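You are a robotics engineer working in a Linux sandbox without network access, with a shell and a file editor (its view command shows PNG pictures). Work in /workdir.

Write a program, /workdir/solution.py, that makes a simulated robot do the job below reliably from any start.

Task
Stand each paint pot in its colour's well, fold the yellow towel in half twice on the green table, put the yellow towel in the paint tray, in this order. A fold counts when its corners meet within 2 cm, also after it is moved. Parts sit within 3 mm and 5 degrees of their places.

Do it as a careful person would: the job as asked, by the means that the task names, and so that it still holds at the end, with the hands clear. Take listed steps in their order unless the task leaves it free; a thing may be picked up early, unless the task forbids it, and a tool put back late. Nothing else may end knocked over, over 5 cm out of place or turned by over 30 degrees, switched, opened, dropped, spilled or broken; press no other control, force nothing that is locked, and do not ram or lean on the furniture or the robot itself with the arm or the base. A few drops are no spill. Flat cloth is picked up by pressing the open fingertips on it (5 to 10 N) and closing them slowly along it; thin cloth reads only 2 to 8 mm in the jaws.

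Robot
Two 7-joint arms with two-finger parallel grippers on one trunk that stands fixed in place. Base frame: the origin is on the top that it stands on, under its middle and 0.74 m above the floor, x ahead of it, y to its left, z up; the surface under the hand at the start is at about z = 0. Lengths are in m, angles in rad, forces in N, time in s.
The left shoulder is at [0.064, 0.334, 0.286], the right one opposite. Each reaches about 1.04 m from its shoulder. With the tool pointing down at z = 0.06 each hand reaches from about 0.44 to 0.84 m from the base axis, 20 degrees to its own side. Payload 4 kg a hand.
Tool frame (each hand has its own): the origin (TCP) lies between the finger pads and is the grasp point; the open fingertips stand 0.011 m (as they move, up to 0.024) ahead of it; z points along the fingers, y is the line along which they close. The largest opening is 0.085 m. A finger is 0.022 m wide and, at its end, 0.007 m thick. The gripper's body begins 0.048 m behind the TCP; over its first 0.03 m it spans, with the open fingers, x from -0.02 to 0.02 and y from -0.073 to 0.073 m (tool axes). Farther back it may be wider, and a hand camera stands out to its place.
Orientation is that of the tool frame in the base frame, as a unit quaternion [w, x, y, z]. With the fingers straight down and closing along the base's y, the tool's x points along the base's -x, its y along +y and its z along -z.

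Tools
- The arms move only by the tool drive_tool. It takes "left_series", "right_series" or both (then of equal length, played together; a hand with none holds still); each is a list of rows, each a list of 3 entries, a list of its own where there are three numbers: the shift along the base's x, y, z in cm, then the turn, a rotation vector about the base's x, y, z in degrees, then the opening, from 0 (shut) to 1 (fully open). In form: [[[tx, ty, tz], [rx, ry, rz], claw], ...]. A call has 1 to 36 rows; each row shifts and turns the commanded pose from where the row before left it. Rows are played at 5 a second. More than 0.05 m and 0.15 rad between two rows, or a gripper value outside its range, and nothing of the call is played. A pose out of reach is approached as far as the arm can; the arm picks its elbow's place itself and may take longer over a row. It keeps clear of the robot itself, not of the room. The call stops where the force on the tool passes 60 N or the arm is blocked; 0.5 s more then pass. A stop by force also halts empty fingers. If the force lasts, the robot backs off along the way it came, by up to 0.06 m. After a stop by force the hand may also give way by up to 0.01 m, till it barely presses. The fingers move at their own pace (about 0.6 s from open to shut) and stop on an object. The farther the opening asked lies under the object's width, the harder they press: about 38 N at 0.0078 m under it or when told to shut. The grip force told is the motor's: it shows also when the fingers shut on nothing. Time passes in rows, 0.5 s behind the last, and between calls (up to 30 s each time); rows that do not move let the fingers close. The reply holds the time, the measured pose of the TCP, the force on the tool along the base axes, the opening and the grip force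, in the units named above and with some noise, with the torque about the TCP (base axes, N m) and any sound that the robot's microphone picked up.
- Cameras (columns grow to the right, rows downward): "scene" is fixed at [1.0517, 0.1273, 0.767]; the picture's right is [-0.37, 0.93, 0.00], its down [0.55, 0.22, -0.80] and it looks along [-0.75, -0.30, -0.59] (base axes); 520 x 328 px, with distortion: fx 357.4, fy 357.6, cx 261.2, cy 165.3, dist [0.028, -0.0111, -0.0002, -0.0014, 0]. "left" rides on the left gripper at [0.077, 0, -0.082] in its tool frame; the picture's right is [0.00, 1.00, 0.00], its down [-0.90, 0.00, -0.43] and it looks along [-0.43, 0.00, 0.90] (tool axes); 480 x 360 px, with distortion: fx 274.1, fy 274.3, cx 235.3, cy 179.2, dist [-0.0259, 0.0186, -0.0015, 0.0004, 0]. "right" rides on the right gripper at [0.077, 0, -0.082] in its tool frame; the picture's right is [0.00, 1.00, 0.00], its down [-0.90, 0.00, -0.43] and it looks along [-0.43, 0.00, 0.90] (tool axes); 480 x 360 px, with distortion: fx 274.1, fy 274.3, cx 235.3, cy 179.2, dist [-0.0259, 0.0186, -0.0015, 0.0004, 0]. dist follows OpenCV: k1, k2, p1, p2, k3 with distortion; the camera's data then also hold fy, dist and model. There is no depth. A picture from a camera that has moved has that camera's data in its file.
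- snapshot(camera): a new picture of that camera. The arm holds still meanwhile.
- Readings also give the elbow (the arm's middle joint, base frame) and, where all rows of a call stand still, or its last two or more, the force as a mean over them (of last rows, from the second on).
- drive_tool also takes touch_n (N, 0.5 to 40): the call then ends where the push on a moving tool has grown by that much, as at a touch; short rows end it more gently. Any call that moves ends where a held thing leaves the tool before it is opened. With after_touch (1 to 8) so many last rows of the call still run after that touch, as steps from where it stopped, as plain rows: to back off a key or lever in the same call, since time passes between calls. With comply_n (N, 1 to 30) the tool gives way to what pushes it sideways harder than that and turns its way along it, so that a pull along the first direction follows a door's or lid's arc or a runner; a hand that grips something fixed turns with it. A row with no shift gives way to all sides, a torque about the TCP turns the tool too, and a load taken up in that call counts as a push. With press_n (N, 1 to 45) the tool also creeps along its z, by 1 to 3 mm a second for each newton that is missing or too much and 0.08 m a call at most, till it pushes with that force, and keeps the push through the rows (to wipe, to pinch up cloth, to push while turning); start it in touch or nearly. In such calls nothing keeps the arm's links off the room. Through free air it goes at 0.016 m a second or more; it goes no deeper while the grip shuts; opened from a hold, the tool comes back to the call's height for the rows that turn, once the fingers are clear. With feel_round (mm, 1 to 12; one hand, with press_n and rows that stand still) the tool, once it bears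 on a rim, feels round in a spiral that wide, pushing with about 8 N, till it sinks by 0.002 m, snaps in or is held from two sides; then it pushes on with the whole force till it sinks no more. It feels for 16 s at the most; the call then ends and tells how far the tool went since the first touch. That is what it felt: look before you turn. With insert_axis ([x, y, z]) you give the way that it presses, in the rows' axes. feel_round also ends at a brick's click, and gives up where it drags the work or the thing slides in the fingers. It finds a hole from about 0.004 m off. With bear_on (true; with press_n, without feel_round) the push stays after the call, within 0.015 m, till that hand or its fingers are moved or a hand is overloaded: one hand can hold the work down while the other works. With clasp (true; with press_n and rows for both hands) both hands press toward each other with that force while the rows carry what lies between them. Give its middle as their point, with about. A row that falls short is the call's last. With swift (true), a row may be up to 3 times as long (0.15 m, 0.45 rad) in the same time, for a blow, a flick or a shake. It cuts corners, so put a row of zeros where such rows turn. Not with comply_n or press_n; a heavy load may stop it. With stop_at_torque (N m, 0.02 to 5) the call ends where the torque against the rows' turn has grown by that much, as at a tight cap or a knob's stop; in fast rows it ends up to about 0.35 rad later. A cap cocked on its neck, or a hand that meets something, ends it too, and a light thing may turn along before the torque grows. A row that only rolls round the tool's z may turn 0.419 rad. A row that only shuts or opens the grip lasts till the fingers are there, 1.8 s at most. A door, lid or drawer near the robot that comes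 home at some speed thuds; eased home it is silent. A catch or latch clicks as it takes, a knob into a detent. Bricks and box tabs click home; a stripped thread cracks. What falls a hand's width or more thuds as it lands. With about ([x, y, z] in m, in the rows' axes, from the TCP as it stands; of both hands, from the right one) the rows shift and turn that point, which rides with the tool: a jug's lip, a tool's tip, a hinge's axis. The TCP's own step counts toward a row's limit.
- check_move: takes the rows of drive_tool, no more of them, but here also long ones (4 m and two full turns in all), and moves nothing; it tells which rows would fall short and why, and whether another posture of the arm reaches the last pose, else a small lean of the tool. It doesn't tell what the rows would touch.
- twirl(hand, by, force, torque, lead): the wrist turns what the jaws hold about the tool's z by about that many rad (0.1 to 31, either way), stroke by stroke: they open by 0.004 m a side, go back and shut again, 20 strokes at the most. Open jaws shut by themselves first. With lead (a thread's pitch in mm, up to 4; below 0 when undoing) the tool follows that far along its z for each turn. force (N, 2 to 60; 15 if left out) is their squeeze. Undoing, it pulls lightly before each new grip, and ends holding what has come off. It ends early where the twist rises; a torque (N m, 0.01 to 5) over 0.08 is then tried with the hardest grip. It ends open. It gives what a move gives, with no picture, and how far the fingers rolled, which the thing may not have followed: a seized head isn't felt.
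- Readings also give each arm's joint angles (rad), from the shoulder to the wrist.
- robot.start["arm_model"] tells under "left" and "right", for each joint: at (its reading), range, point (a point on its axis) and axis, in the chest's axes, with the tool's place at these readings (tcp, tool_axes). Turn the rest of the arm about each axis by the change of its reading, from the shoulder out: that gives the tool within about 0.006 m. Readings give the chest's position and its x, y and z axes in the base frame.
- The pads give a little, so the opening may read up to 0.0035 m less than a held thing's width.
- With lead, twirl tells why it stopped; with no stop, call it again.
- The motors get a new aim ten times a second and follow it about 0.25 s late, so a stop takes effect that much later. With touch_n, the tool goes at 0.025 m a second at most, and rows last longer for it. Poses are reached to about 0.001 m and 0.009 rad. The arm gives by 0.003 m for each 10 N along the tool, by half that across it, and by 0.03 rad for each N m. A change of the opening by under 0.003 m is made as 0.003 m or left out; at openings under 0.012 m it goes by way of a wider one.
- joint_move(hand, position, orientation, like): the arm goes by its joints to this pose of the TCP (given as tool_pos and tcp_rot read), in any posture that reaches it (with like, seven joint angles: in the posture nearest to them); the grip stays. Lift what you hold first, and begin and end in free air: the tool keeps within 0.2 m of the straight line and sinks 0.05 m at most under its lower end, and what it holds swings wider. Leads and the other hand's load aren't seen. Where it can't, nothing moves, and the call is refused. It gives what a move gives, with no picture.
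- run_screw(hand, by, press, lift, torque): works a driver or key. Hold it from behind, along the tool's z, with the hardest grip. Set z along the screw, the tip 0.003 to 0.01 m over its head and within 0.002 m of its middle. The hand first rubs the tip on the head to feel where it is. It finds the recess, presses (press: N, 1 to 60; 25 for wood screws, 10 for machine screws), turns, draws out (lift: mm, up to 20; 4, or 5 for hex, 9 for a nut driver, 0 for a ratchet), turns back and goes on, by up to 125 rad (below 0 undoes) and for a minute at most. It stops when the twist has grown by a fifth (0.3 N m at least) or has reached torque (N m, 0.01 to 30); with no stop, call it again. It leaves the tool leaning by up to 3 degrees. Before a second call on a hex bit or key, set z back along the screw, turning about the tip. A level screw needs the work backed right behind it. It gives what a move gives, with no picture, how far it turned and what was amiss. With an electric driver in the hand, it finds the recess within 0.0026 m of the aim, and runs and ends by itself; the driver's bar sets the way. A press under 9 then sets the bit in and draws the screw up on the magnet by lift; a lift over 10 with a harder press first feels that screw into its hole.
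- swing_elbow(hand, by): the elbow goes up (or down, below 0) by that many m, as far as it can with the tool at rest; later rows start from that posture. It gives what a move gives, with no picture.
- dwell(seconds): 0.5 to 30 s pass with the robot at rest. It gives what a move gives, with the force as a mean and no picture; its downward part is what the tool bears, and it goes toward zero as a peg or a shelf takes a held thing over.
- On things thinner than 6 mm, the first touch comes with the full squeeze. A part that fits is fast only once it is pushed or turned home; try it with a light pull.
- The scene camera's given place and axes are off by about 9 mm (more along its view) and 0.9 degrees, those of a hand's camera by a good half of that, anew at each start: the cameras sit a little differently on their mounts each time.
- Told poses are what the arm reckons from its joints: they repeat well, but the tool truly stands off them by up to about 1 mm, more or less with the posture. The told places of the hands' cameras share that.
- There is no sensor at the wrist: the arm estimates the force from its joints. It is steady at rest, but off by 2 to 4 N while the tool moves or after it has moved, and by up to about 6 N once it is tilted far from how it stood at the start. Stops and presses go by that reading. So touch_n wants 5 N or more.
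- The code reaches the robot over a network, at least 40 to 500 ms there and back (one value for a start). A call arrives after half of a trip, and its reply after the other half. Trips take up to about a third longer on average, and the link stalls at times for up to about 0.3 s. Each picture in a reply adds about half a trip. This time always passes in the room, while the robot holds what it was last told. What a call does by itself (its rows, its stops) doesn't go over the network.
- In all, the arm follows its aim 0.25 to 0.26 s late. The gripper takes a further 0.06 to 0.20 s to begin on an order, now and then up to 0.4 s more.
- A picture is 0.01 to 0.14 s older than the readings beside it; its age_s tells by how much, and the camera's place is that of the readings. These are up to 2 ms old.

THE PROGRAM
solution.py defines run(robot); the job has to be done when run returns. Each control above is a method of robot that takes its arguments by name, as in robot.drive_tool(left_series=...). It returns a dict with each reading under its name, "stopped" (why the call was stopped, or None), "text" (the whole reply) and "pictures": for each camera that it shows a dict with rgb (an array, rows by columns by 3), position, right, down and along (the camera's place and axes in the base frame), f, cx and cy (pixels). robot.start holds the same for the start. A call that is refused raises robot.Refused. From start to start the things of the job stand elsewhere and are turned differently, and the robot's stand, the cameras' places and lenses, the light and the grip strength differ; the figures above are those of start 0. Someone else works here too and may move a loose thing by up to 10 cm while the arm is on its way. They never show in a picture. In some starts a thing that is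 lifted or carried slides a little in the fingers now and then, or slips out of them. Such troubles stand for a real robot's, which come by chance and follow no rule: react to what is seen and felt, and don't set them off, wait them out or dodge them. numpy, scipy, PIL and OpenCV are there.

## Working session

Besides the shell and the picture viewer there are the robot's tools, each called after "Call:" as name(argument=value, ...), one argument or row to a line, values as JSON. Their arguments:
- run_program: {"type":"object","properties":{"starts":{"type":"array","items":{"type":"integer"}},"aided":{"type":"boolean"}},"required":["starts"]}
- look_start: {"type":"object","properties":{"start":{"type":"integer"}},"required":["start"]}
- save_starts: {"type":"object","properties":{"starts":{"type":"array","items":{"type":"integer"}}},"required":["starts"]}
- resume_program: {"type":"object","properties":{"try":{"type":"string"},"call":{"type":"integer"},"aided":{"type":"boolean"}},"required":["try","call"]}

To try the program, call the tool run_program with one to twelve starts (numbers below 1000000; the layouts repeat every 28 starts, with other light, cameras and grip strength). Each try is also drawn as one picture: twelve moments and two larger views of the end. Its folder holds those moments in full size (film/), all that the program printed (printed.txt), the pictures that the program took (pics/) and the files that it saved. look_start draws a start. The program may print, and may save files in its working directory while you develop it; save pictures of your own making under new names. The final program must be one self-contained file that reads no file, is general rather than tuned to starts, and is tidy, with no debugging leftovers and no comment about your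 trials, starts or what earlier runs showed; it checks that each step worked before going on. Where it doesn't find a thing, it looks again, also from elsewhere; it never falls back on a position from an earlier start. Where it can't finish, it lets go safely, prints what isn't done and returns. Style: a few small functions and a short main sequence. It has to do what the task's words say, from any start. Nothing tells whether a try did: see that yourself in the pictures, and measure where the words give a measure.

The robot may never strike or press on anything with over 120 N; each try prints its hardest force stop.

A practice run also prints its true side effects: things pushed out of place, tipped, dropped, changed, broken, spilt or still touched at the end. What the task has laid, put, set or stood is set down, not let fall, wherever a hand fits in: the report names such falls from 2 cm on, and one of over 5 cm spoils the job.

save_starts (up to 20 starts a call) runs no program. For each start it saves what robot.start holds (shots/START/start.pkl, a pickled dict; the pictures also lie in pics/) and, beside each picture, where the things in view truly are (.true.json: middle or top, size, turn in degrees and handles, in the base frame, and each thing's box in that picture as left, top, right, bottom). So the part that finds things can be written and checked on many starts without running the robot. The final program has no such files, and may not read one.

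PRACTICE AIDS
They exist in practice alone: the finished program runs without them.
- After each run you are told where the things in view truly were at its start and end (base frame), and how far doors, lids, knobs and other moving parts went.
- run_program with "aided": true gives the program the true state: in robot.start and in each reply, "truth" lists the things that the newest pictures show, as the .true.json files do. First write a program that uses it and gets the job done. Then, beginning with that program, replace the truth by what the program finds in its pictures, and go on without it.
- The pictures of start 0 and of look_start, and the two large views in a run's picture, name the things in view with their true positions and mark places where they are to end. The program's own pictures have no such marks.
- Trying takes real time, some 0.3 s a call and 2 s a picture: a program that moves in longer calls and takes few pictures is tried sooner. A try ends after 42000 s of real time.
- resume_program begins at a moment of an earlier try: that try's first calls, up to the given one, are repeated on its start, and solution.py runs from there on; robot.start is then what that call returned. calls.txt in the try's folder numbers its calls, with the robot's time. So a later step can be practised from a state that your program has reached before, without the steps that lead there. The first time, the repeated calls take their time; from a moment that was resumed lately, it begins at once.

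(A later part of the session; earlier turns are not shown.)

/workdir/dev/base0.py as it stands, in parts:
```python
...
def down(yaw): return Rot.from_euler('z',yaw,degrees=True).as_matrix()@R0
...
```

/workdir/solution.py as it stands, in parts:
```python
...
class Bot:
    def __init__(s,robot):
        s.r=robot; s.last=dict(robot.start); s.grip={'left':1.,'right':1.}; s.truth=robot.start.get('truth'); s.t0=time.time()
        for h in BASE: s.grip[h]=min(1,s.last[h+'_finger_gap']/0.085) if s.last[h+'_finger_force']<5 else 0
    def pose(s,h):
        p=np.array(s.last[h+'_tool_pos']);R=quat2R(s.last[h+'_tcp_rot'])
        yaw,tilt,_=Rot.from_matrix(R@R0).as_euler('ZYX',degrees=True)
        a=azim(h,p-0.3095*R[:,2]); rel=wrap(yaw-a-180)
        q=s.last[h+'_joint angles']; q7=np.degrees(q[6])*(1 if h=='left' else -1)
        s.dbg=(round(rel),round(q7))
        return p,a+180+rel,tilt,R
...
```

View /workdir/viz/a.png

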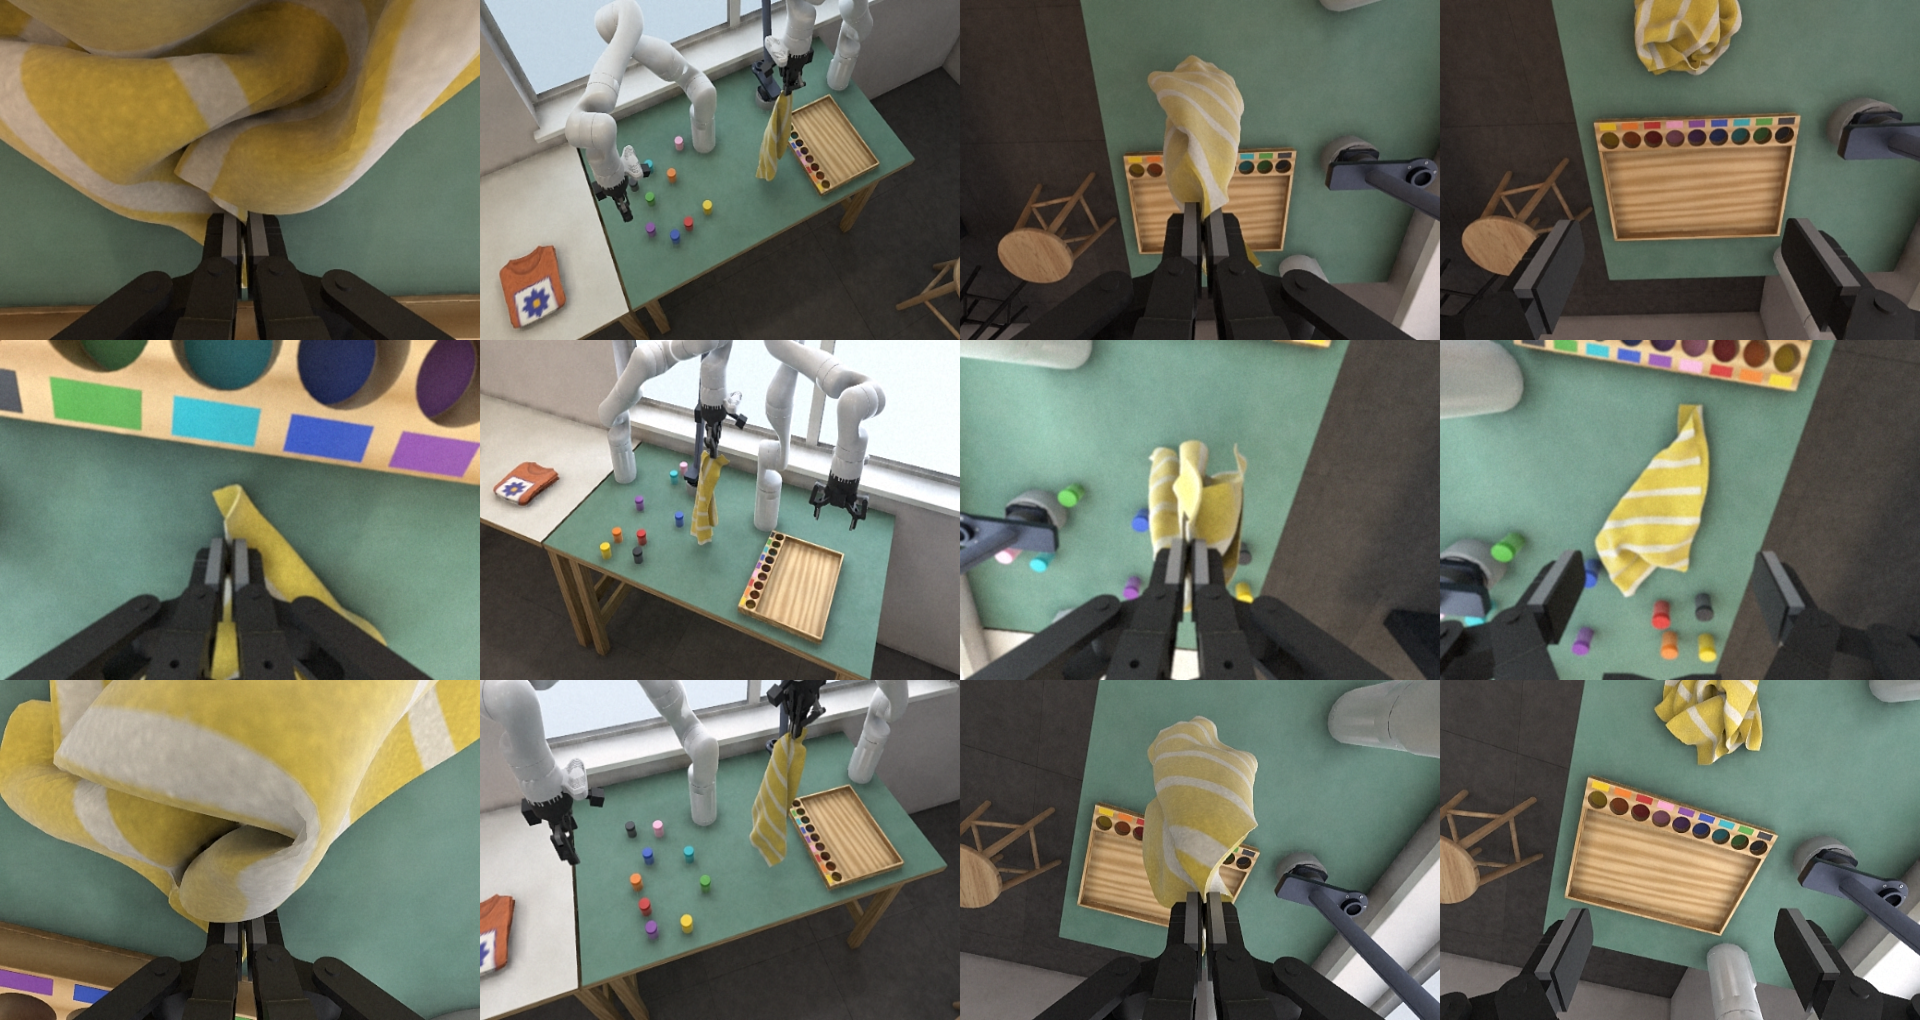

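```bash
cd /workdir; cat > dev/viz.py <<'EOF'
import numpy as np, cv2, json, pickle
def load(path):
    p=json.load(open(path.replace('.png','.json'))); p={k:(np.array(v) if isinstance(v,list) else v) for k,v in p.items()}
    p['rgb']=cv2.imread(path)[:,:,::-1].copy(); return p
def proj(p,X):
    X=np.asarray(X,float).reshape(-1,3)
    R=np.array([p['right'],p['down'],p['along']]); c=(X-p['position'])@R.T
    K=np.array([[p['f'],0,p['cx']],[0,p['fy'],p['cy']],[0,0,1]])
    return cv2.projectPoints(c,np.zeros(3),np.zeros(3),K,p['dist'])[0].reshape(-1,2)
def ray(p,uv):
    K=np.array([[p['f'],0,p['cx']],[0,p['fy'],p['cy']],[0,0,1]])
    n=cv2.undistortPoints(np.array(uv,float).reshape(-1,1,2),K,p['dist']).reshape(-1,2)
    return np.c_[n,np.ones(len(n))]@np.array([p['right'],p['down'],p['along']])
def tri(obs):
    A=np.zeros((3,3));b=np.zeros(3)
    for p,uv in obs:
        d=ray(p,uv)[0];d/=np.linalg.norm(d);M=np.eye(3)-np.outer(d,d);A+=M;b+=M@p['position']
    return np.linalg.solve(A,b)
def grid(ims,n):
    h=max(i.shape[0] for i in ims);w=max(i.shape[1] for i in ims)
    ims=[cv2.copyMakeBorder(i,0,h-i.shape[0],0,w-i.shape[1],0) for i in ims]
    while len(ims)%n: ims.append(np.zeros_like(ims[0]))
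    return np.vstack([np.hstack(ims[i:i+n]) for i in range(0,len(ims),n)])
EOF
python3 -c "
import sys; sys.path.insert(0,'dev')
from viz import *
ims=[]
for f in ['shots/1/pics/000_scene.png','shots/10/pics/000_scene.png','shots/21/pics/000_scene.png','shots/24/pics/000_scene.png','runs/004_start0/pics/019_right.png','runs/005_start3/pics/022_left.png']:
    p=load(f); S=3 if 'scene' in f else 2
    im=cv2.resize(p['rgb'][:,:,::-1],None,fx=S,fy=S,interpolation=cv2.INTER_CUBIC)
    def line(X,col): cv2.polylines(im,[np.int32((proj(p,X)+.5)*S)],False,col,1)
    line([[-0.04,0,z] for z in np.linspace(0.1,0.6,10)],(0,0,255))
    for z in (0,0.05): line([[0.04*np.cos(a),0.04*np.sin(a),z] for a in np.linspace(0,6.29,30)],(0,255,255))
    line([[0.035,.03,.1],[0.035,-.03,.1],[-.11,-.03,.1],[-.11,.03,.1],[0.035,.03,.1]],(0,255,0))
    line([[-0.19,y,0] for y in np.linspace(-0.7,0.7,10)],(255,0,255))
    c=np.int32((proj(p,[0,0,0.1])[0])*S); x=np.clip(c[0]-300,0,im.shape[1]-600); y=np.clip(c[1]-250,0,im.shape[0]-450)
    ims.append(im[y:y+450,x:x+600])
cv2.imwrite('viz/a.png',grid(ims,3))
"
```

```text
<string>:8: RuntimeWarning: invalid value encountered in cast
```

View /workdir/viz/a.png

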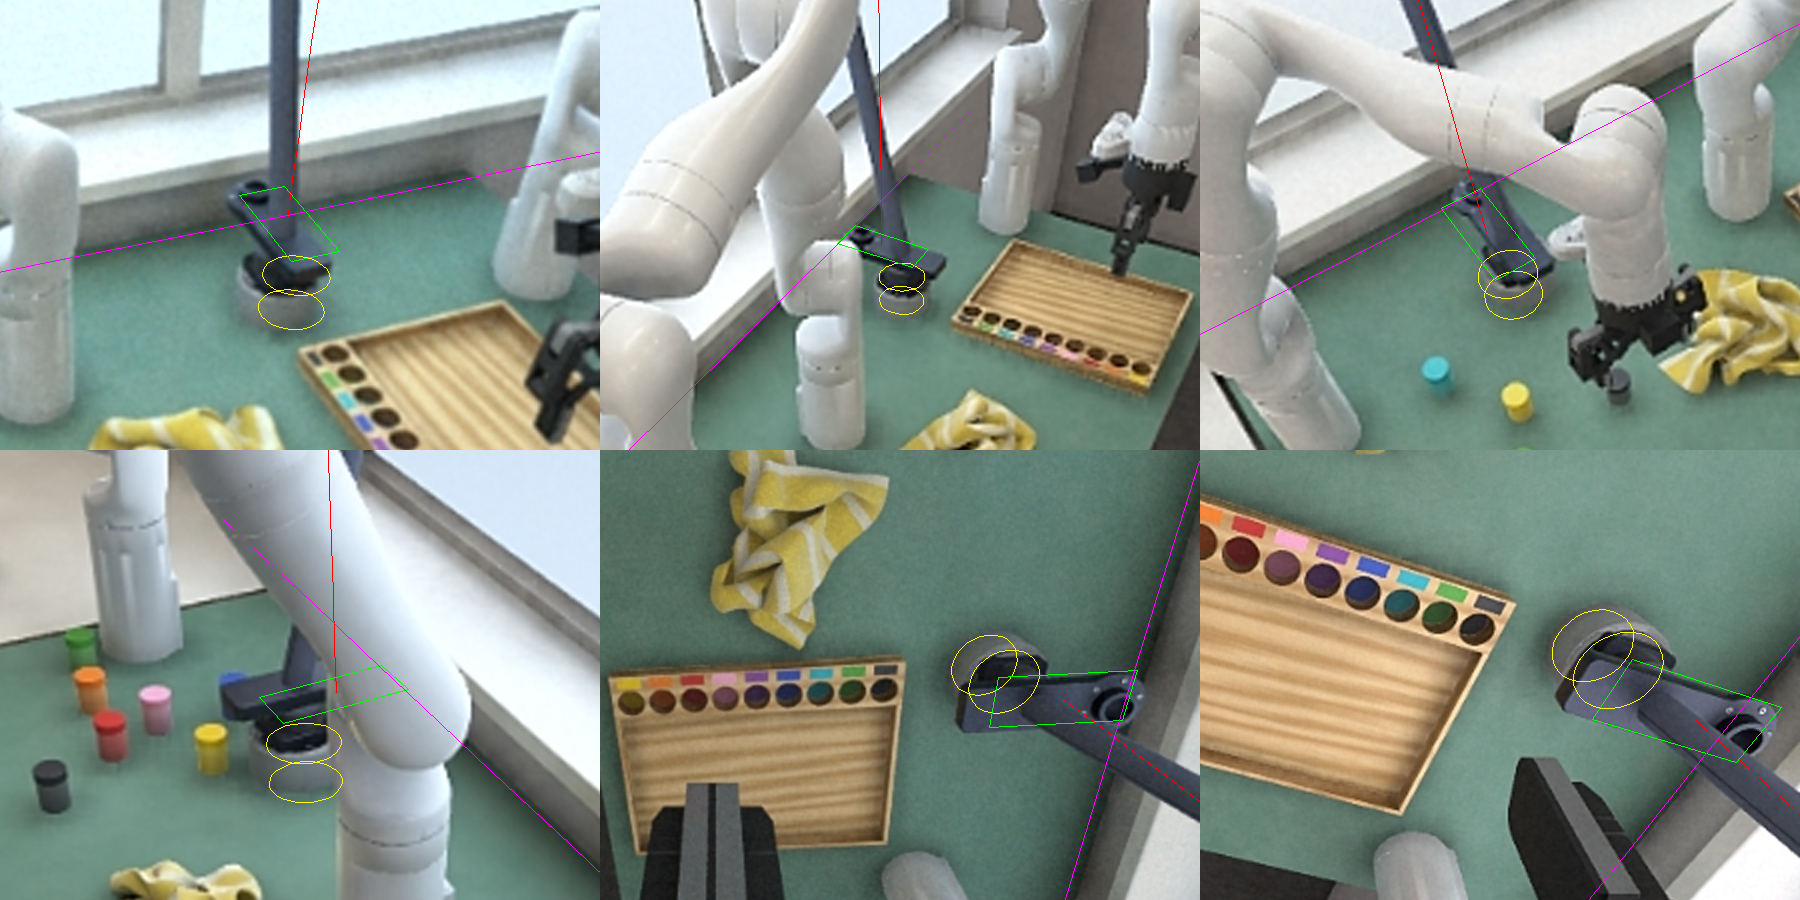

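```bash
cd /workdir; python3 -c "
import sys; sys.path.insert(0,'dev')
from viz import *
P=[load(f'shots/{i}/pics/000_scene.png') for i in range(28)]
M=[]
for p in P:
    r=p['rgb'].astype(float); M.append(((r[...,2]>r[...,0]*1.2)&(r[...,2]>r[...,1]*1.1)&(r[...,2]<140)&(r[...,2]>35)).astype(float))
for z in (0.09,0.15,0.25,0.35,0.45,0.55):
    xs=np.arange(-0.25,0.1,0.005);ys=np.arange(-0.06,0.061,0.005)
    X=np.array([[x,y,z] for x in xs for y in ys]);sc=np.zeros(len(X));n=np.zeros(len(X))
    for p,m in zip(P,M):
        uv=np.round(proj(p,X)).astype(int);ok=(uv[:,0]>=0)&(uv[:,0]<520)&(uv[:,1]>=0)&(uv[:,1]<328)
        sc[ok]+=m[uv[ok,1],uv[ok,0]];n+=ok
    g=X[sc>=0.75*sc.max()]
    print(z,sc.max(),g.mean(0).round(3),g.min(0).round(3),g.max(0).round(3))
# wall / sill by triangulating along back edge
import glob
ims=[]
for f in ['shots/10/pics/000_scene.png','shots/26/pics/000_scene.png','shots/24/pics/000_scene.png','shots/0/pics/000_scene.png']:
    p=load(f); S=2
    im=cv2.resize(p['rgb'][:,:,::-1],None,fx=S,fy=S,interpolation=cv2.INTER_CUBIC)
    def line(X,col): cv2.polylines(im,[np.int32((proj(p,X)+.5)*S)],False,col,1)
    y0=0.4 if '24' in f else 0
    line([[-0.19,y+y0,0] for y in np.linspace(-0.79,0.39,10)],(255,0,255))
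    line([[-0.2,y+y0,0.1] for y in np.linspace(-0.79,0.39,10)],(0,0,255))
    line([[-0.28,y+y0,0.1] for y in np.linspace(-0.79,0.39,10)],(255,0,0))
    line([[-0.26,0.55+y0,z] for z in np.linspace(-0.7,0.6,10)],(0,255,255))
    line([[x,0.55+y0,-0.74] for x in np.linspace(-0.26,1,10)],(0,255,255))
    ims.append(im)
cv2.imwrite('viz/a.png',cv2.resize(grid(ims,2),None,fx=.8,fy=.8,interpolation=cv2.INTER_AREA))
"
```

```text
0.09 21.0 [-0.016  0.003  0.09 ] [-0.11  -0.015  0.09 ] [0.04 0.02 0.09]
0.15 18.0 [-0.018  0.001  0.15 ] [-0.045 -0.02   0.15 ] [0.005 0.015 0.15 ]
0.25 12.0 [-0.045  0.003  0.25 ] [-0.105 -0.03   0.25 ] [0.    0.025 0.25 ]
0.35 17.0 [-0.062  0.005  0.35 ] [-0.08  -0.005  0.35 ] [-0.045  0.015  0.35 ]
0.45 12.0 [-0.079  0.006  0.45 ] [-0.1   -0.005  0.45 ] [-0.05   0.015  0.45 ]
0.55 5.0 [ 0.063 -0.027  0.55 ] [ 0.005 -0.035  0.55 ] [ 0.095 -0.015  0.55 ]
```

View /workdir/viz/a.png

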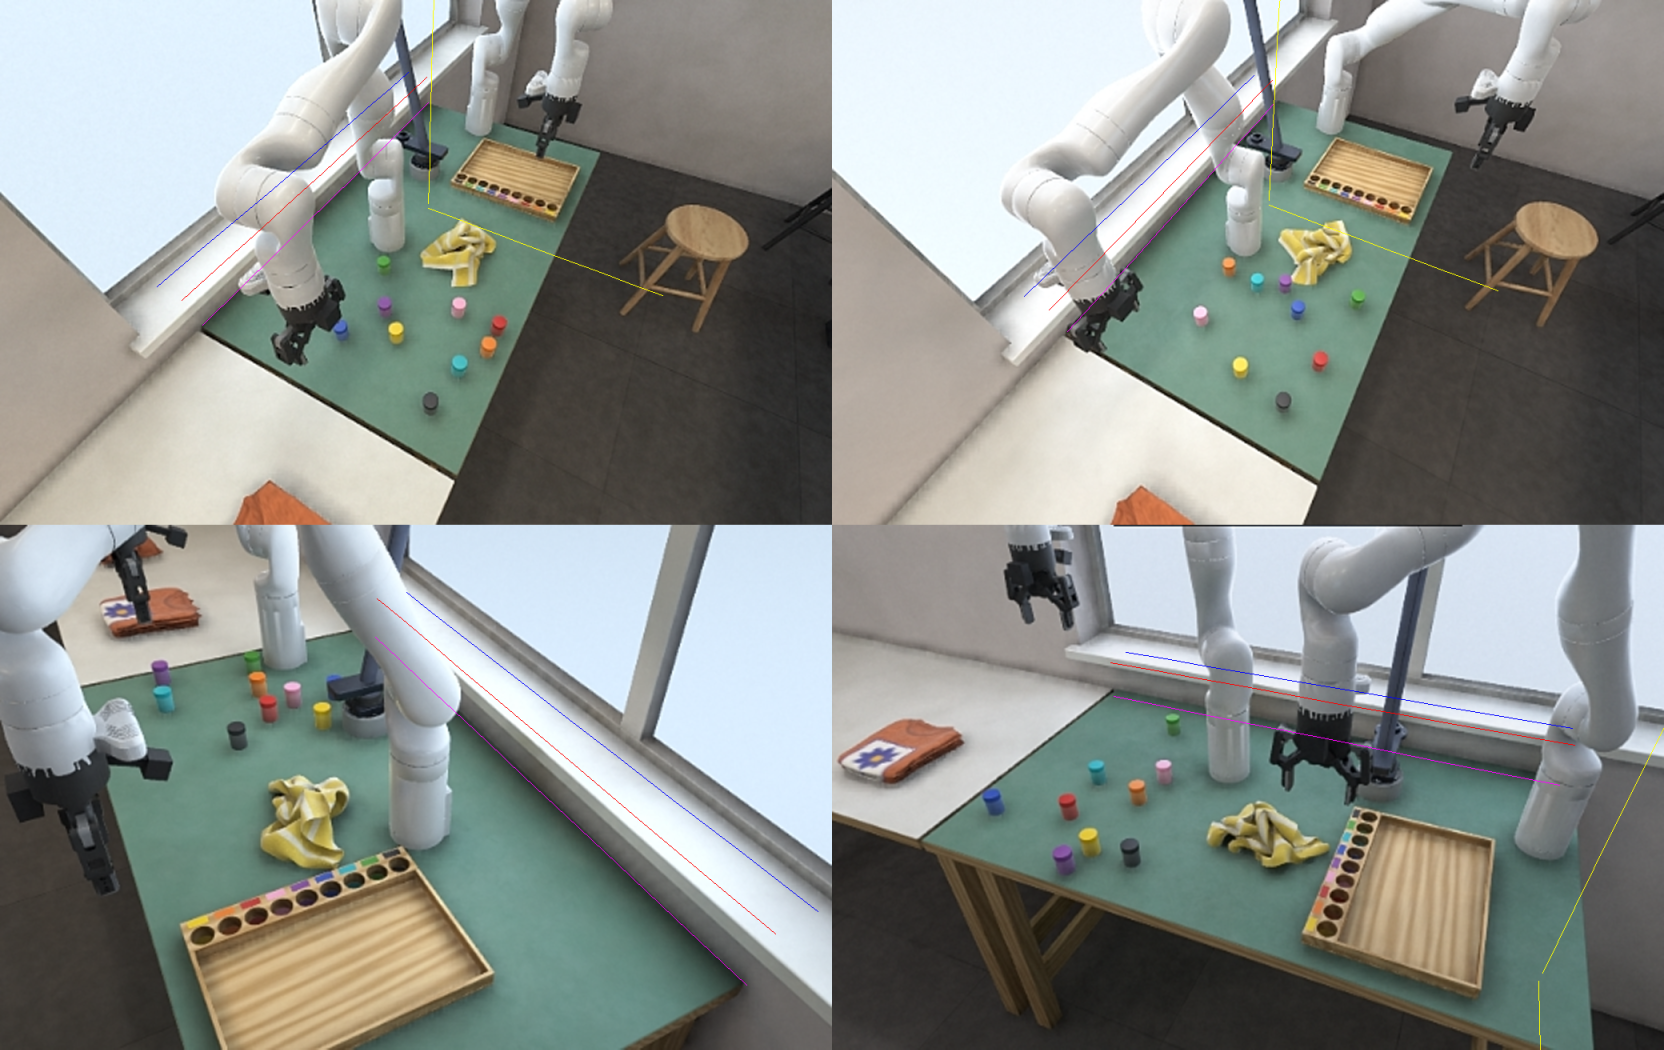

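```bash
cd /workdir
cat > dev/p1_motion.py <<'EOF'
"""Stand the paint pots in their wells, fold the towel twice and lay it in the tray."""
import cv2
import numpy as np
from scipy import ndimage
from scipy.optimize import least_squares, linear_sum_assignment
from scipy.spatial.transform import Rotation

# A pose is [x, y, z, yaw, tilt] in m and degrees. At yaw 0 the fingers close along the base's y
# and the camera is on the -x side; tilt leans the hand about the closing line (below 0: camera up).

HANDS = ("left", "right")
SHOULDER = {"left": np.array([0.06, 0.33, 0.286]), "right": np.array([0.06, -0.33, 0.286])}
UPPER_ARM, FOREARM, HAND_LENGTH = 0.4208, 0.3143, 0.3095
FULL_GAP, TIP = 0.085, 0.024
TRAVEL_Z = 0.16


class GiveUp(Exception):
    """A step cannot be finished."""


# ---------------------------------------------------------------- small geometry

def wrap(degrees):
    return (degrees + 180.0) % 360.0 - 180.0


def unit(v):
    return v / np.maximum(np.linalg.norm(v, axis=-1, keepdims=True), 1e-9)


def heading(v):
    return np.degrees(np.arctan2(v[..., 1], v[..., 0]))


def direction(degrees):
    return np.stack([np.cos(np.radians(degrees)), np.sin(np.radians(degrees))], -1)


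def left_of(v):
    return np.stack([-v[..., 1], v[..., 0]], -1)


def distance(a, b):
    return np.linalg.norm(np.asarray(a) - np.asarray(b), axis=-1)


def pose_at(xy, z, yaw, tilt=0.0):
    return np.array([xy[0], xy[1], z, yaw, tilt], float)


def at_height(pose, z):
    return pose_at(pose, z, pose[3], pose[4])


def tool_axes(poses):
    """Rotation matrices whose columns are the tool's x, y and z."""
    yaw, tilt = np.radians(poses[..., 3]), np.radians(poses[..., 4])
    cy, sy, ct, st = np.cos(yaw), np.sin(yaw), np.cos(tilt), np.sin(tilt)
    return np.stack([np.stack([-ct * cy, -ct * sy, st], -1), np.stack([-sy, cy, 0 * yaw], -1),
                     np.stack([-st * cy, -st * sy, -ct], -1)], -1)


# ---------------------------------------------------------------- the arms' reach and room

def balls_along(a, b, count, radius):
    """Balls [x, y, z, r] on the line from a to b."""
    a, b = np.asarray(a, float)[..., None, :], np.asarray(b, float)[..., None, :]
    centres = a + (b - a) * np.linspace(0, 1, count)[:, None]
    return np.concatenate([centres, np.full(centres.shape[:-1] + (1,), radius)], -1)


TRUNK = np.vstack([balls_along([-0.008, 0, 0.1], [-0.17, 0, 0.9], 22, 0.028),
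                   balls_along([-0.09, 0, 0.082], [0.04, 0, 0.082], 6, 0.034), [[0, 0, 0.02, 0.052]]]
                  + [balls_along(s * [1, 1, 0], s - [0, 0, 0.1], 6, 0.05) for s in SHOULDER.values()]
                  + [balls_along(s - [0, 0, 0.05], s, 2, 0.062) for s in SHOULDER.values()])


def hand_balls(opening):
    """The hand in its tool frame: six balls for the fingers, then body, cameras and wrist."""
    half = opening * FULL_GAP / 2
    sides = [[0, half + 0.003, 0.013, 0.011], [0, half + 0.009, -0.01, 0.013], [0, half + 0.014, -0.036, 0.018],
             [0, 0.045, -0.07, 0.028], [0.06, 0.025, -0.17, 0.03]]
    middle = [[0.085, 0, -0.092, 0.028], [0, 0, -0.09, 0.04], [0, 0, -0.14, 0.047], [0, 0, -0.19, 0.047],
              [0, 0, -0.25, 0.05], [0, 0, -HAND_LENGTH, 0.06]]
    return np.array([[x, s * y, z, r] for x, y, z, r in sides for s in (1, -1)] + middle)


def posture(hand, poses):
    """Elbow, wrist and the least angle (degrees) that a joint has to spare, with the elbow up."""
    axes = tool_axes(poses)
    wrist = poses[..., :3] - HAND_LENGTH * axes[..., 2]
    reach = wrist - SHOULDER[hand]
    span = np.linalg.norm(reach, axis=-1)
    outward = unit(reach * [1, 1, 0])
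    lift = np.arcsin(reach[..., 2] / span) + np.arccos(
        np.clip((UPPER_ARM ** 2 + span ** 2 - FOREARM ** 2) / (2 * UPPER_ARM * span), -1, 1))
    elbow = SHOULDER[hand] + UPPER_ARM * (np.cos(lift)[..., None] * outward + np.sin(lift)[..., None] * [0, 0, 1])
    forearm = unit(wrist - elbow)
    hinge = unit(np.cross(forearm, axes[..., 2]))

    def angle(a, b):
        return np.degrees(np.arccos(np.clip(np.sum(a * b, -1), -1, 1)))

    elbow_bend, wrist_bend = angle(unit(elbow - SHOULDER[hand]), forearm), angle(forearm, axes[..., 2])
    spare = [143 - elbow_bend, elbow_bend - 20, 114 - wrist_bend, wrist_bend - 12,
             166 - angle(hinge, -axes[..., 1]), 120 - angle(hinge, np.cross([0, 0, 1], outward)),
             165 - np.abs(heading(outward))]
    return elbow, wrist, np.min(spare, 0)


def arm_balls(hand, poses, opening, elbow=None):
    """Balls that cover the hand (first 16), the forearm (5) and the upper arm (5)."""
    planned_elbow, wrist, _ = posture(hand, poses)
    elbow = planned_elbow if elbow is None else elbow
    local = hand_balls(opening)
    centres = poses[..., None, :3] + np.einsum("...ij,kj->...ki", tool_axes(poses), local[:, :3])
    radii = np.broadcast_to(local[:, 3:], centres.shape[:-1] + (1,))
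    return np.concatenate([np.concatenate([centres, radii], -1),
                           balls_along(wrist + 0.2 * (elbow - wrist), elbow, 5, 0.055),
                           balls_along(elbow + 0.15 * (SHOULDER[hand] - elbow),
                                       elbow + 0.85 * (SHOULDER[hand] - elbow), 5, 0.055)], -2)


def ball_gap(a, b):
    """The least gap between two sets of balls."""
    gaps = distance(a[..., :, None, :3], b[..., None, :, :3]) - a[..., :, None, 3] - b[..., None, :, 3]
    return gaps.min((-1, -2), initial=1.0)


class Rectangle:
    """A level rectangle: its middle, the heading of its own x and its half sizes."""

    def __init__(self, middle, yaw, half):
        self.middle, self.yaw, self.half = np.array(middle, float), float(yaw), np.array(half, float)
        self.axes = np.array([direction(self.yaw), direction(self.yaw + 90.0)])

    def local(self, xy):
        return (np.asarray(xy)[..., :2] - self.middle) @ self.axes.T

    def world(self, local):
        return self.middle + np.asarray(local) @ self.axes

    def corners(self):
        return self.world(self.half * [[-1, -1], [1, -1], [1, 1], [-1, 1]])

    def depth(self, xy):
        """How far inside the points lie; below 0 outside."""
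        return (self.half - np.abs(self.local(xy))).min(-1)


class Arms:
    """Moves the hands, and keeps them off the trunk, each other, the wall and the things on the table."""

    def __init__(self, robot):
        self.robot = robot
        self.reading = dict(robot.start)
        self.opening = {hand: min(1.0, self.gap(hand) / FULL_GAP) for hand in HANDS}
        self.aim = {hand: self.measured(hand) for hand in HANDS}
        self.table = None
        self.things = {}
        self.random = np.random.default_rng(0)

    def gap(self, hand):
        return self.reading[hand + "_finger_gap"]

    def measured(self, hand):
        w, x, y, z = self.reading[hand + "_tcp_rot"]
        return np.array(self.reading[hand + "_tool_pos"]), Rotation.from_quat([x, y, z, w]).as_matrix()

    def pose(self, hand):
        """The commanded pose; its yaw is counted so that it follows the last joint without a jump."""
        position, axes = self.aim[hand]
        yaw, tilt, _ = Rotation.from_matrix(axes * [-1, 1, -1]).as_euler("ZYX", degrees=True)
        pose = np.r_[position, yaw, tilt]
        roll = np.degrees(self.reading[hand + "_joint angles"][6]) * (1 if hand == "right" else -1)
        pose[3] += 360 * np.round((self.bearing(hand, pose) + 180 + roll - yaw) / 360)
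        return pose

    @staticmethod
    def bearing(hand, poses):
        return heading(poses[..., :3] - HAND_LENGTH * tool_axes(poses)[..., 2] - SHOULDER[hand])

    def unwound(self, hand, pose):
        """The same pose with the yaw that the last joint can take."""
        middle = self.bearing(hand, pose) + 180
        return pose_at(pose, pose[2], middle + wrap(pose[3] - middle), pose[4])

    def room(self, hand, poses, opening=None, ignore=(), other=None):
        """For each pose the least clearance in m; a joint near its end counts 1 mm a degree.

        other gives the other hand's poses; by default it stays where it is, with False it is left out."""
        poses = np.atleast_2d(poses)
        balls = arm_balls(hand, poses, self.opening[hand] if opening is None else opening)
        gaps = [posture(hand, poses)[2] / 1000, ball_gap(balls[:, :21], TRUNK) - 0.005,
                ball_gap(balls[:, :14], balls[:, 21:]), (balls[:, 6:, 2] - balls[:, 6:, 3]).min(1) - 0.012]
        partner = other_hand(hand)
        if other is None:
            elbow = np.array(self.reading[partner + "_elbow"])
            gaps.append(ball_gap(balls, arm_balls(partner, self.pose(partner), self.opening[partner], elbow)) - 0.02)
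        elif other is not False:
            gaps.append(ball_gap(balls, arm_balls(partner, np.atleast_2d(other), self.opening[partner])) - 0.01)
        things = [b for name, b in self.things.items() if name not in ignore]
        if things:
            gaps.append(ball_gap(balls[:, :16], np.vstack(things)))
        if self.table is not None:
            sill = np.where(balls[..., 2] - balls[..., 3] < 0.14, 0.045, 0.005)
            local = self.table.local(balls)
            gaps.append((local[..., 0] + self.table.half[0] - balls[..., 3] - sill).min(1))
            gaps.append((self.table.half[1] + 0.25 - np.abs(local[..., 1])).min(1))
        return np.min(gaps, 0)

    def line(self, start, goal, count):
        return start + (goal - start) * np.linspace(0, 1, count + 1)[1:, None]

    def arc(self, hand, start, goal):
        """Poses from start to goal that swing about the arm's own foot."""
        ends = np.array([start, goal])
        offset = ends[:, :2] - SHOULDER[hand][:2]
        ends[:, 0], ends[:, 1] = np.linalg.norm(offset, axis=1), heading(offset)
        change = np.abs(ends[1] - ends[0])
        length = np.linalg.norm([change[0], change[2], np.radians(change[1]) * ends[:, 0].max()])
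        poses = self.line(ends[0], ends[1], int(max(length / 0.048, np.hypot(*change[3:]) / 8.3)) + 1)
        poses[:, :2] = SHOULDER[hand][:2] + poses[:, :1] * direction(poses[:, 1])
        return poses

    def route(self, hand, goal, lowest=TRAVEL_Z):
        """A clear way to goal: up, round about at a safe height, and down."""
        start, goal = self.pose(hand), self.unwound(hand, goal)
        first, last = at_height(start, max(start[2], lowest)), at_height(goal, max(goal[2], lowest))
        rise = self.line(start, first, int(np.ceil((first[2] - start[2]) / 0.048)))
        fall = self.line(last, goal, int(np.ceil((last[2] - goal[2]) / 0.048)))
        allowed = min(0.0, self.room(hand, np.array([start, first, last])).min() - 0.003)
        found = []
        for attempt in range(400):
            vias = [self.via(hand, first, last, lowest) for _ in range((attempt > 0) + (attempt > 60))]
            stops = [first] + vias + [last]
            path = np.vstack([self.arc(hand, a, b) for a, b in zip(stops, stops[1:])])
            if self.room(hand, path).min() >= allowed:
                found.append(path)
                if attempt == 0 or len(found) == 6:
                    break
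        return np.vstack([rise, min(found, key=len), fall]) if found else None

    def via(self, hand, start, goal, lowest):
        pose = start + (goal - start) * self.random.uniform(0.05, 0.95)
        swing = heading(pose[:2] - SHOULDER[hand][:2]) + self.random.normal(0, 20)
        xy = SHOULDER[hand][:2] + self.random.uniform(0.15, 0.55) * direction(swing)
        return self.unwound(hand, pose_at(xy, self.random.uniform(lowest, 0.4), pose[3] + self.random.normal(0, 30),
                                          pose[4] * self.random.uniform()))

    def play(self, paths, openings=None, **options):
        """Drives the hands through lists of poses, a row for each; returns why it stopped, if it did."""
        count = max(len(path) for path in paths.values())
        series, ends = {}, {}
        for hand, path in paths.items():
            path = np.vstack([path] + [path[-1:]] * (count - len(path)))
            grips = np.broadcast_to((openings or {}).get(hand, self.opening[hand]), count)
            positions = np.vstack([self.aim[hand][0], path[:, :3]])
            turns = Rotation.from_matrix(np.vstack([self.aim[hand][1][None], tool_axes(path)]))
            series[hand] = [[shift.tolist(), turn.tolist(), float(grip)] for shift, turn, grip in zip(
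                100 * np.diff(positions, axis=0), (turns[1:] * turns[:-1].inv()).as_rotvec(degrees=True), grips)]
            ends[hand] = path[-1, :3], tool_axes(path[-1])
        for row in range(0, count, 36):
            reply = self.robot.drive_tool(**{h + "_series": s[row:row + 36] for h, s in series.items()}, **options)
            self.reading.update(reply)
            self.opening.update({hand: rows[row:row + 36][-1][2] for hand, rows in series.items()})
            stopped = reply["stopped"] or next((key for key in reply if "out of reach" in key), None)
            if stopped:
                break
        for hand in paths:
            arrived = distance(ends[hand][0], self.measured(hand)[0]) < 0.004
            self.aim[hand] = ends[hand] if arrived and not stopped and "press_n" not in options else self.measured(hand)
        return stopped

    def straight(self, stops, step=0.045):
        """Rows along straight lines through each hand's stops, the hands keeping time with each other."""
        chains = {h: np.array([self.pose(h)] + [self.unwound(h, p) for p in poses]) for h, poses in stops.items()}
        changes = np.abs([np.diff(chain, axis=0) for chain in chains.values()])
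        counts = np.maximum(np.linalg.norm(changes[..., :3], axis=-1) / step,
                            np.linalg.norm(changes[..., 3:], axis=-1) / 8.0).max(0).astype(int) + 1
        return {hand: np.vstack([self.line(a, b, n) for a, b, n in zip(chain, chain[1:], counts)])
                for hand, chain in chains.items()}

    def move(self, hand, *stops, step=0.045, opening=None, **options):
        return self.play(self.straight({hand: stops}, step), None if opening is None else {hand: opening}, **options)

    def grip(self, openings):
        return self.play(self.straight({hand: [self.pose(hand)] for hand in openings}), openings)

    def travel(self, hand, goal, opening=None, lowest=TRAVEL_Z):
        path = self.route(hand, goal, lowest)
        if path is None:
            return "no clear way"
        return self.play({hand: path}, None if opening is None else {hand: opening})

    def rest_pose(self, hand):
        """Out of the other arm's way, to its own side."""
        side = 1 if hand == "left" else -1
        poses = np.array([pose_at(SHOULDER[hand][:2] + reach * direction(side * swing), 0.28, side * swing + 180)
                          for swing in (65, 50, 35, 20, 5) for reach in (0.33, 0.27)])
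        return poses[np.argmax(self.room(hand, poses, other=False) > 0.004)]

    def rest(self, hand):
        if distance(self.pose(hand)[:3], self.rest_pose(hand)[:3]) > 0.05:
            self.travel(hand, self.rest_pose(hand))


def other_hand(hand):
    return HANDS[1 - HANDS.index(hand)]
EOF
cat > dev/devlog.py <<'EOF'

# ---------------------------------------------------------------- DEV ONLY
import os, time, pickle, re, traceback
np.set_printoptions(precision=4,suppress=True,linewidth=200)
_T0=time.time()
try: START=int(re.search(r'start(\d+)',os.getcwd()).group(1))
except Exception: START=-1
def log(*a):
    with open('log.txt','a') as f: print(*a,file=f)
class Spy:
    """logs every call and keeps pictures with the truth"""
    def __init__(s,robot):
        s._r=robot; s.start=robot.start; s.Refused=robot.Refused; s.truth=robot.start.get('truth'); s.n=0; s.last=dict(robot.start); s.tag=''
    def __getattr__(s,name):
        def call(**kw):
            rep=getattr(s._r,name)(**kw); s.n+=1
            if rep.get('truth'): s.truth=rep['truth']
            s.last.update({k:v for k,v in rep.items() if k not in('pictures','truth')})
            if name=='snapshot':
                p=rep['pictures'][kw['camera']]
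                pickle.dump(dict(pic={k:v for k,v in p.items() if k!='rgb'},png=cv2.imencode('.png',p['rgb'][:,:,::-1])[1],truth=rep.get('truth'),reading={k:v for k,v in s.last.items() if k not in ('pictures','truth','arm_model')},camera=kw['camera'],tag=s.tag),open('s%03d_%s.pkl'%(s.n,kw['camera']),'wb'))
                log('[%d] snap'%s.n,kw['camera'],s.tag)
            elif name=='drive_tool':
                for h in HANDS:
                    if h+'_series' in kw:
                        log('[%d] t=%.1f r=%.0f'%(s.n,rep['clock'],time.time()-_T0),h[0].upper(),len(kw[h+'_series']),{k:v for k,v in kw.items() if 'series' not in k} or '',rep[h+'_tool_pos'],'F',rep[h+'_force'],'gap',rep[h+'_finger_gap'],'q',np.round(rep[h+'_joint angles'],1).tolist(),(rep['stopped'] or '')[:110],[str(v)[:120] for k,v in rep.items() if 'reach' in k or 'sound' in k or 'micro' in k] or '')
            return rep
        return call
    def thing(s,name):
        t=[t for t in s.truth if t['name']==name and 'centre' in t]
        return t[0] if t else None
    def show(s,label=''):
        t=s.thing('yellow towel')
        if t is None: log('TOWEL not in view'); return None
        c=np.array(t['own_corners'])
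        log('TOWEL',label,c.tolist(),'open',t['lies_open'],'top',t['top_z'],'sides',np.round([np.linalg.norm(c[i]-c[(i+1)%4]) for i in range(4)],3),'diag',np.round([np.linalg.norm(c[0]-c[2]),np.linalg.norm(c[1]-c[3])],3),{k:v for k,v in t.items() if k not in('name','own_corners','lies_open','top_z','box','corners')})
        return c
def true_world(arms,truth):
    tr=[t for t in truth if t['name']=='paint tray' and 'centre' in t][0]
    tray=Rectangle(tr['centre'][:2],tr['yaw']-90,[0.175,0.136])
    arms.table=Rectangle(tray.world([-0.135,-0.31]),tray.yaw,[0.34,0.59])
    for t in truth:
        if 'pot' in t['name']: arms.things[t['name']]=balls_along(t['centre'][:2]+[0.012],t['centre'][:2]+[0.033],2,0.02)
    return tray
EOF
cat > dev/exp3.py <<'EOF'

def snap(robot,c,tag=''):
    robot.tag=tag
    return robot.snapshot(camera=c)['pictures'][c]
def view_pose(arms,hand,xy,height,other=None):
    best=None
    for tilt in (12,0):
      for yaw in range(0,360,15):
        R=tool_axes(pose_at([0,0],0,yaw,tilt)); cam=R@[0.077,0,-0.082]; look=R@np.array([-np.sin(np.radians(13)),0,np.cos(np.radians(13))])
        c=np.r_[xy,0]-look*height/-look[2]
        pose=np.r_[c-cam,yaw,tilt]
        r=arms.room(hand,pose,other=other)[0]
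        cost=abs(arms.unwound(hand,pose)[3]-arms.pose(hand)[3])/90+(12-tilt)/6
        if r>0.004 and (best is None or cost<best[0]): best=(cost,pose)
    return best and best[1]
def look(robot,arms,hand,xy,height,tag):
    p=view_pose(arms,hand,xy,height)
    if p is None:
        arms.rest(other_hand(hand)); p=view_pose(arms,hand,xy,height)
    log('look',arms.travel(hand,p,opening=1.0)); snap(robot,hand,tag); return robot.show(tag)
def grasp_pose(arms,hand,xy,yaw,free=0,other=None,also=None):
    best=None
    for dy in np.arange(-free,free+1,10):
        for y in (yaw+dy,yaw+dy+180):
            for t in (0,-10,10,-17,-24,-31,-38):
                tip=tool_axes(pose_at([0,0],0,y,t))[:,2]*TIP
                pose=np.r_[np.r_[xy,0.001+0.011*abs(np.sin(np.radians(t)))]-tip,y,t]
                ps=[pose,at_height(pose,0.1)]+[pose+np.r_[d,0,0] for d in (also or [])]
                r=arms.room(hand,np.array(ps),0.4,other=other,ignore=list(arms.things)).min()
                cost=abs(t)+abs(dy)*0.4+abs(wrap(y-arms.bearing(hand,pose)-180))*0.03
                if r>0.002 and (best is None or cost<best[0]): best=(cost,pose)
    return None if best is None else best[1]
def pinch(arms,hand,pose,opening=0.4,press=7):
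    log('pinch',hand,pose,arms.travel(hand,at_height(pose,pose[2]+0.012),opening=opening,lowest=0.12))
    arms.move(hand,at_height(pose,pose[2]-0.012),step=0.01,touch_n=6)
    arms.play({hand:np.array([arms.pose(hand)]*6)},{hand:np.r_[np.linspace(opening,0,5),0]},press_n=press)
    return arms.gap(hand)
def corner_point(c,k,cen,inset=0.02):
    u=unit((cen-c[k])[:2]); return c[k][:2]+u*inset,heading(u)
def spread(robot,arms,y_mid,width,yaws=None,far=0.455,high=0.33):
    P={h:arms.pose(h) for h in HANDS}
    ys={'left':y_mid+width/2,'right':y_mid-width/2}
    yaws=yaws or {h:P[h][3] for h in HANDS}
    up={h:[pose_at(P[h][:2]*0.5+0.5*np.array([0.25,ys[h]]),0.2,P[h][3],P[h][4]/2),pose_at([0.23,y_mid+(ys[h]-y_mid)*0.85],high,yaws[h])] for h in HANDS}
    paths=arms.straight(up,0.04); log('room',[arms.room(h,paths[h],other=paths[other_hand(h)]).min() for h in HANDS])
    arms.play(paths)
    log('stretch',arms.play(arms.straight({h:[pose_at([0.23,ys[h]],high,yaws[h])] for h in HANDS},0.01),touch_n=6))
    snap(robot,'scene','hang'); robot.show('hang'); snap(robot,'left','hang')
    ys={h:arms.pose(h)[1] for h in HANDS}
    paths=arms.straight({h:[pose_at([0.24,ys[h]],0.24,yaws[h]),pose_at([0.34,ys[h]],0.11,yaws[h]),pose_at([far-0.04,ys[h]],0.05,yaws[h]),pose_at([far,ys[h]],0.035,yaws[h])] for h in HANDS},0.04)
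    log('room',[arms.room(h,paths[h],other=paths[other_hand(h)]).min() for h in HANDS])
    arms.play(paths)
    snap(robot,'scene','laid held'); robot.show('laid held')
    arms.grip({h:0.35 for h in HANDS})
    arms.play(arms.straight({h:[at_height(arms.pose(h),0.16)] for h in HANDS}))
def run(robot):
    robot=Spy(robot); arms=Arms(robot); tray=true_world(arms,robot.truth)
    A=tray.middle[1]<0.3
    y_mid=tray.middle[1]-0.136-0.2
    main='left' if A else 'right'
    arms.rest(other_hand(main))
    cen=np.array(robot.thing('yellow towel')['centre'])
    c=look(robot,arms,main,cen[:2],0.36,'start')
    pair={15:(2,3),9:(2,3),24:(2,0),1:(2,0),3:(3,0),23:(2,3),21:(3,0),17:(3,0)}[START]
    for rnd in range(2):
        order=list(zip(HANDS,pair))
        if rnd==0 and pair==(3,0) and not A: order=order[::-1]
        for i,(h,k) in enumerate(order):
            snap(robot,'scene'); c=robot.show(); cen=np.array(robot.thing('yellow towel')['centre'])
            xy,yaw=corner_point(c,k,cen)
            if i==0: arms.rest(other_hand(h)) if rnd==0 else None
            pose=grasp_pose(arms,h,xy,yaw,free=60)
            if pose is None: log('no grasp',h,xy); return
            log('gap',pinch(arms,h,pose))
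            if i==0 and distance(c[pair[0]],c[pair[1]])<0.2:
                p=arms.pose(h); s=1 if h=='left' else -1
                arms.move(h,at_height(p,0.06),pose_at([max(p[0],0.2),p[1]+s*0.12],0.12,p[3],p[4]))
        yaws={}
        for h in HANDS:
            y=arms.pose(h)[3]; cands=[90,270,450,-90]
            yaws[h]=min(cands,key=lambda a:abs(a-y))
        spread(robot,arms,y_mid,0.39 if (pair[0]-pair[1])%2==0 else 0.285,yaws)
        arms.rest(other_hand(main))
        c=look(robot,arms,main,[0.31,y_mid],0.46,'laid%d'%rnd); snap(robot,'scene')
        if (pair[0]-pair[1])%2==0:
            apex=max((1,3),key=lambda k:c[k][2]-0.1*c[k][0]); pair=(apex,pair[1]) if A else (pair[0],apex)
        else:
            rest=[k for k in range(4) if k not in pair]; pair=tuple(sorted(rest,key=lambda k:-c[k][1]))
EOF
cat dev/p1_motion.py dev/devlog.py dev/exp3.py > solution.py
cat > dev/fake.py <<'EOF'
"""kinematic stand-in for the robot: catches crashes and illegal rows before a real run"""
import sys,pickle,json,numpy as np,os,importlib.util
from scipy.spatial.transform import Rotation as Rot
class Fake:
    class Refused(Exception): pass
    def __init__(s,n,mod):
        s.m=mod; s.start=pickle.load(open(f'/workdir/shots/{n}/start.pkl','rb')); s.truth=json.load(open(f'/workdir/shots/{n}/pics/000_scene.true.json'))['things']
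        s.start['truth']=s.truth; s.r={k:v for k,v in s.start.items() if k not in('pictures','arm_model')}; s.rows=0
    def drive_tool(s,**kw):
        for h in ('left','right'):
            if h+'_series' not in kw: continue
            rows=kw[h+'_series']; assert 1<=len(rows)<=36; s.r['clock']+=len(rows)*0.2/len([k for k in kw if 'series' in k])
            p=np.array(s.r[h+'_tool_pos']);w,x,y,z=s.r[h+'_tcp_rot'];R=Rot.from_quat([x,y,z,w])
            for t,r,g in rows:
                assert np.linalg.norm(t)<=5 and np.linalg.norm(np.radians(r))<=0.15 and 0<=g<=1,(t,r,g)
                p=p+np.array(t)/100;R=Rot.from_rotvec(r,degrees=True)*R
            p[2]=max(p[2],0.024)
            x,y,z,w=R.as_quat();s.r[h+'_tool_pos']=p.round(4).tolist();s.r[h+'_tcp_rot']=[w,x,y,z];s.r[h+'_finger_gap']=max(g*0.085,0.0024)
            yaw,tilt,_=Rot.from_matrix(R.as_matrix()*[-1,1,-1]).as_euler('ZYX',degrees=True);pose=np.r_[p,yaw,tilt]
            q=list(s.r[h+'_joint angles']);q[6]=np.radians(s.m.wrap(yaw-s.m.Arms.bearing(h,pose)-180))*(1 if h=='right' else -1);s.r[h+'_joint angles']=q
            s.r[h+'_elbow']=s.m.posture(h,pose)[0].tolist()
        s.r['clock']+=0.7
        return dict(s.r,pictures={})
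    def snapshot(s,camera): return dict(stopped=None,pictures=s.start['pictures'],truth=s.truth)
    def dwell(s,seconds): return dict(s.r,pictures={})
if __name__=='__main__':
    for n in sys.argv[1:]:
        d=f'/tmp/fake_start{n}'; os.system(f'rm -rf {d}; mkdir -p {d}'); os.chdir(d)
        spec=importlib.util.spec_from_file_location('sol','/workdir/solution.py');mod=importlib.util.module_from_spec(spec);spec.loader.exec_module(mod)
        f=Fake(int(n)%28,mod); mod.run(f); print(n,'clock',f.r['clock'])
EOF
time python3 dev/fake.py 15 9 24 1 3 23 21 17; grep -h -E "^(room|no grasp|look|pinch)" /tmp/fake_start{15,24,3,21}/log.txt | cut -c1-150
```

```text
15 clock 11.499999999999996
9 clock 69.60000000000004
24 clock 20.2
1 clock 60.500000000000036
3 clock 70.20000000000006
23 clock 53.6
21 clock 66.60000000000004
17 clock 70.60000000000004
look None
pinch left [ 0.2544 -0.085   0.025  88.2643  0.    ] None
no grasp right [ 0.1475 -0.2403]
look None
pinch left [  0.2107   0.3083   0.0267  92.7927 -38.    ] None
no grasp right [0.1872 0.1173]
look None
pinch left [  0.1608  -0.2367   0.0265 222.541  -10.    ] None
pinch right [  0.2405  -0.2841   0.0274 133.2839 -24.    ] None
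room [np.float64(0.007351369864668669), np.float64(0.0029957088060646696)]
room [np.float64(0.00874273973002721), np.float64(0.009414953896280224)]
look None
pinch left [  0.1944  -0.0759   0.025  108.7258   0.    ] None
pinch right [   0.2606   -0.1675    0.0265 -167.0926  -10.    ] None
room [np.float64(0.0062499999999999275), np.float64(0.0062499999999999275)]
room [np.float64(0.03609842726644911), np.float64(0.009414953896280224)]
look None
look None
pinch right [  0.2314   0.0943   0.025  254.4072   0.    ] None
pinch left [  0.1976   0.1784   0.0272 190.6955 -17.    ] None
room [np.float64(0.0018838025850758697), np.float64(0.024974670428331593)]
room [np.float64(0.00902494112935412), np.float64(0.008330981115865128)]
look None
pinch left [   0.2825    0.3459    0.0272 -107.7157  -17.    ] None
pinch right [  0.3      0.1913   0.025  161.5651   0.    ] None
room [np.float64(0.013582095237836853), np.float64(0.009941658565154)]
room [np.float64(0.00902494112935412), np.float64(0.008330981115865128)]
look None
real	0m7.445s
user	0m6.992s
sys	0m0.214s
```

```bash
cd /workdir; python3 - <<'EOF'
s=open('dev/exp3.py').read()
a=s.index("        order=list(zip(HANDS,pair))"); b=s.index("        yaws={}")
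s=s[:a]+'''        order=list(zip(HANDS,pair))
        if not A: order=order[::-1]
        for i,(h,k) in enumerate(order):
            for retry in range(3):
                snap(robot,'scene'); c=robot.show(); cen=np.array(robot.thing('yellow towel')['centre'])
                xy,yaw=corner_point(c,k,cen)
                pose=grasp_pose(arms,h,xy,yaw,free=80)
                if pose is not None or i==0: break
                o=other_hand(h); p=arms.pose(o); s=1 if o=='left' else -1
                arms.move(o,pose_at([min(0.46,p[0]+0.1),y_mid+s*0.14],0.06+0.03*retry,p[3],0))
            if pose is None: log('no grasp',h,xy); return
            log('gap',pinch(arms,h,pose))
'''+s[b:]
open('dev/exp3.py','w').write(s)
EOF
cat dev/p1_motion.py dev/devlog.py dev/exp3.py > solution.py;  python3 dev/fake.py 15 9 24 1 3 23 21 17
```

```text
15 clock 62.50000000000004
9 clock 65.50000000000004
24 clock 59.000000000000036
1 clock 60.90000000000004
3 clock 72.70000000000005
23 clock 64.60000000000004
21 clock 64.70000000000005
17 clock 76.50000000000003
```

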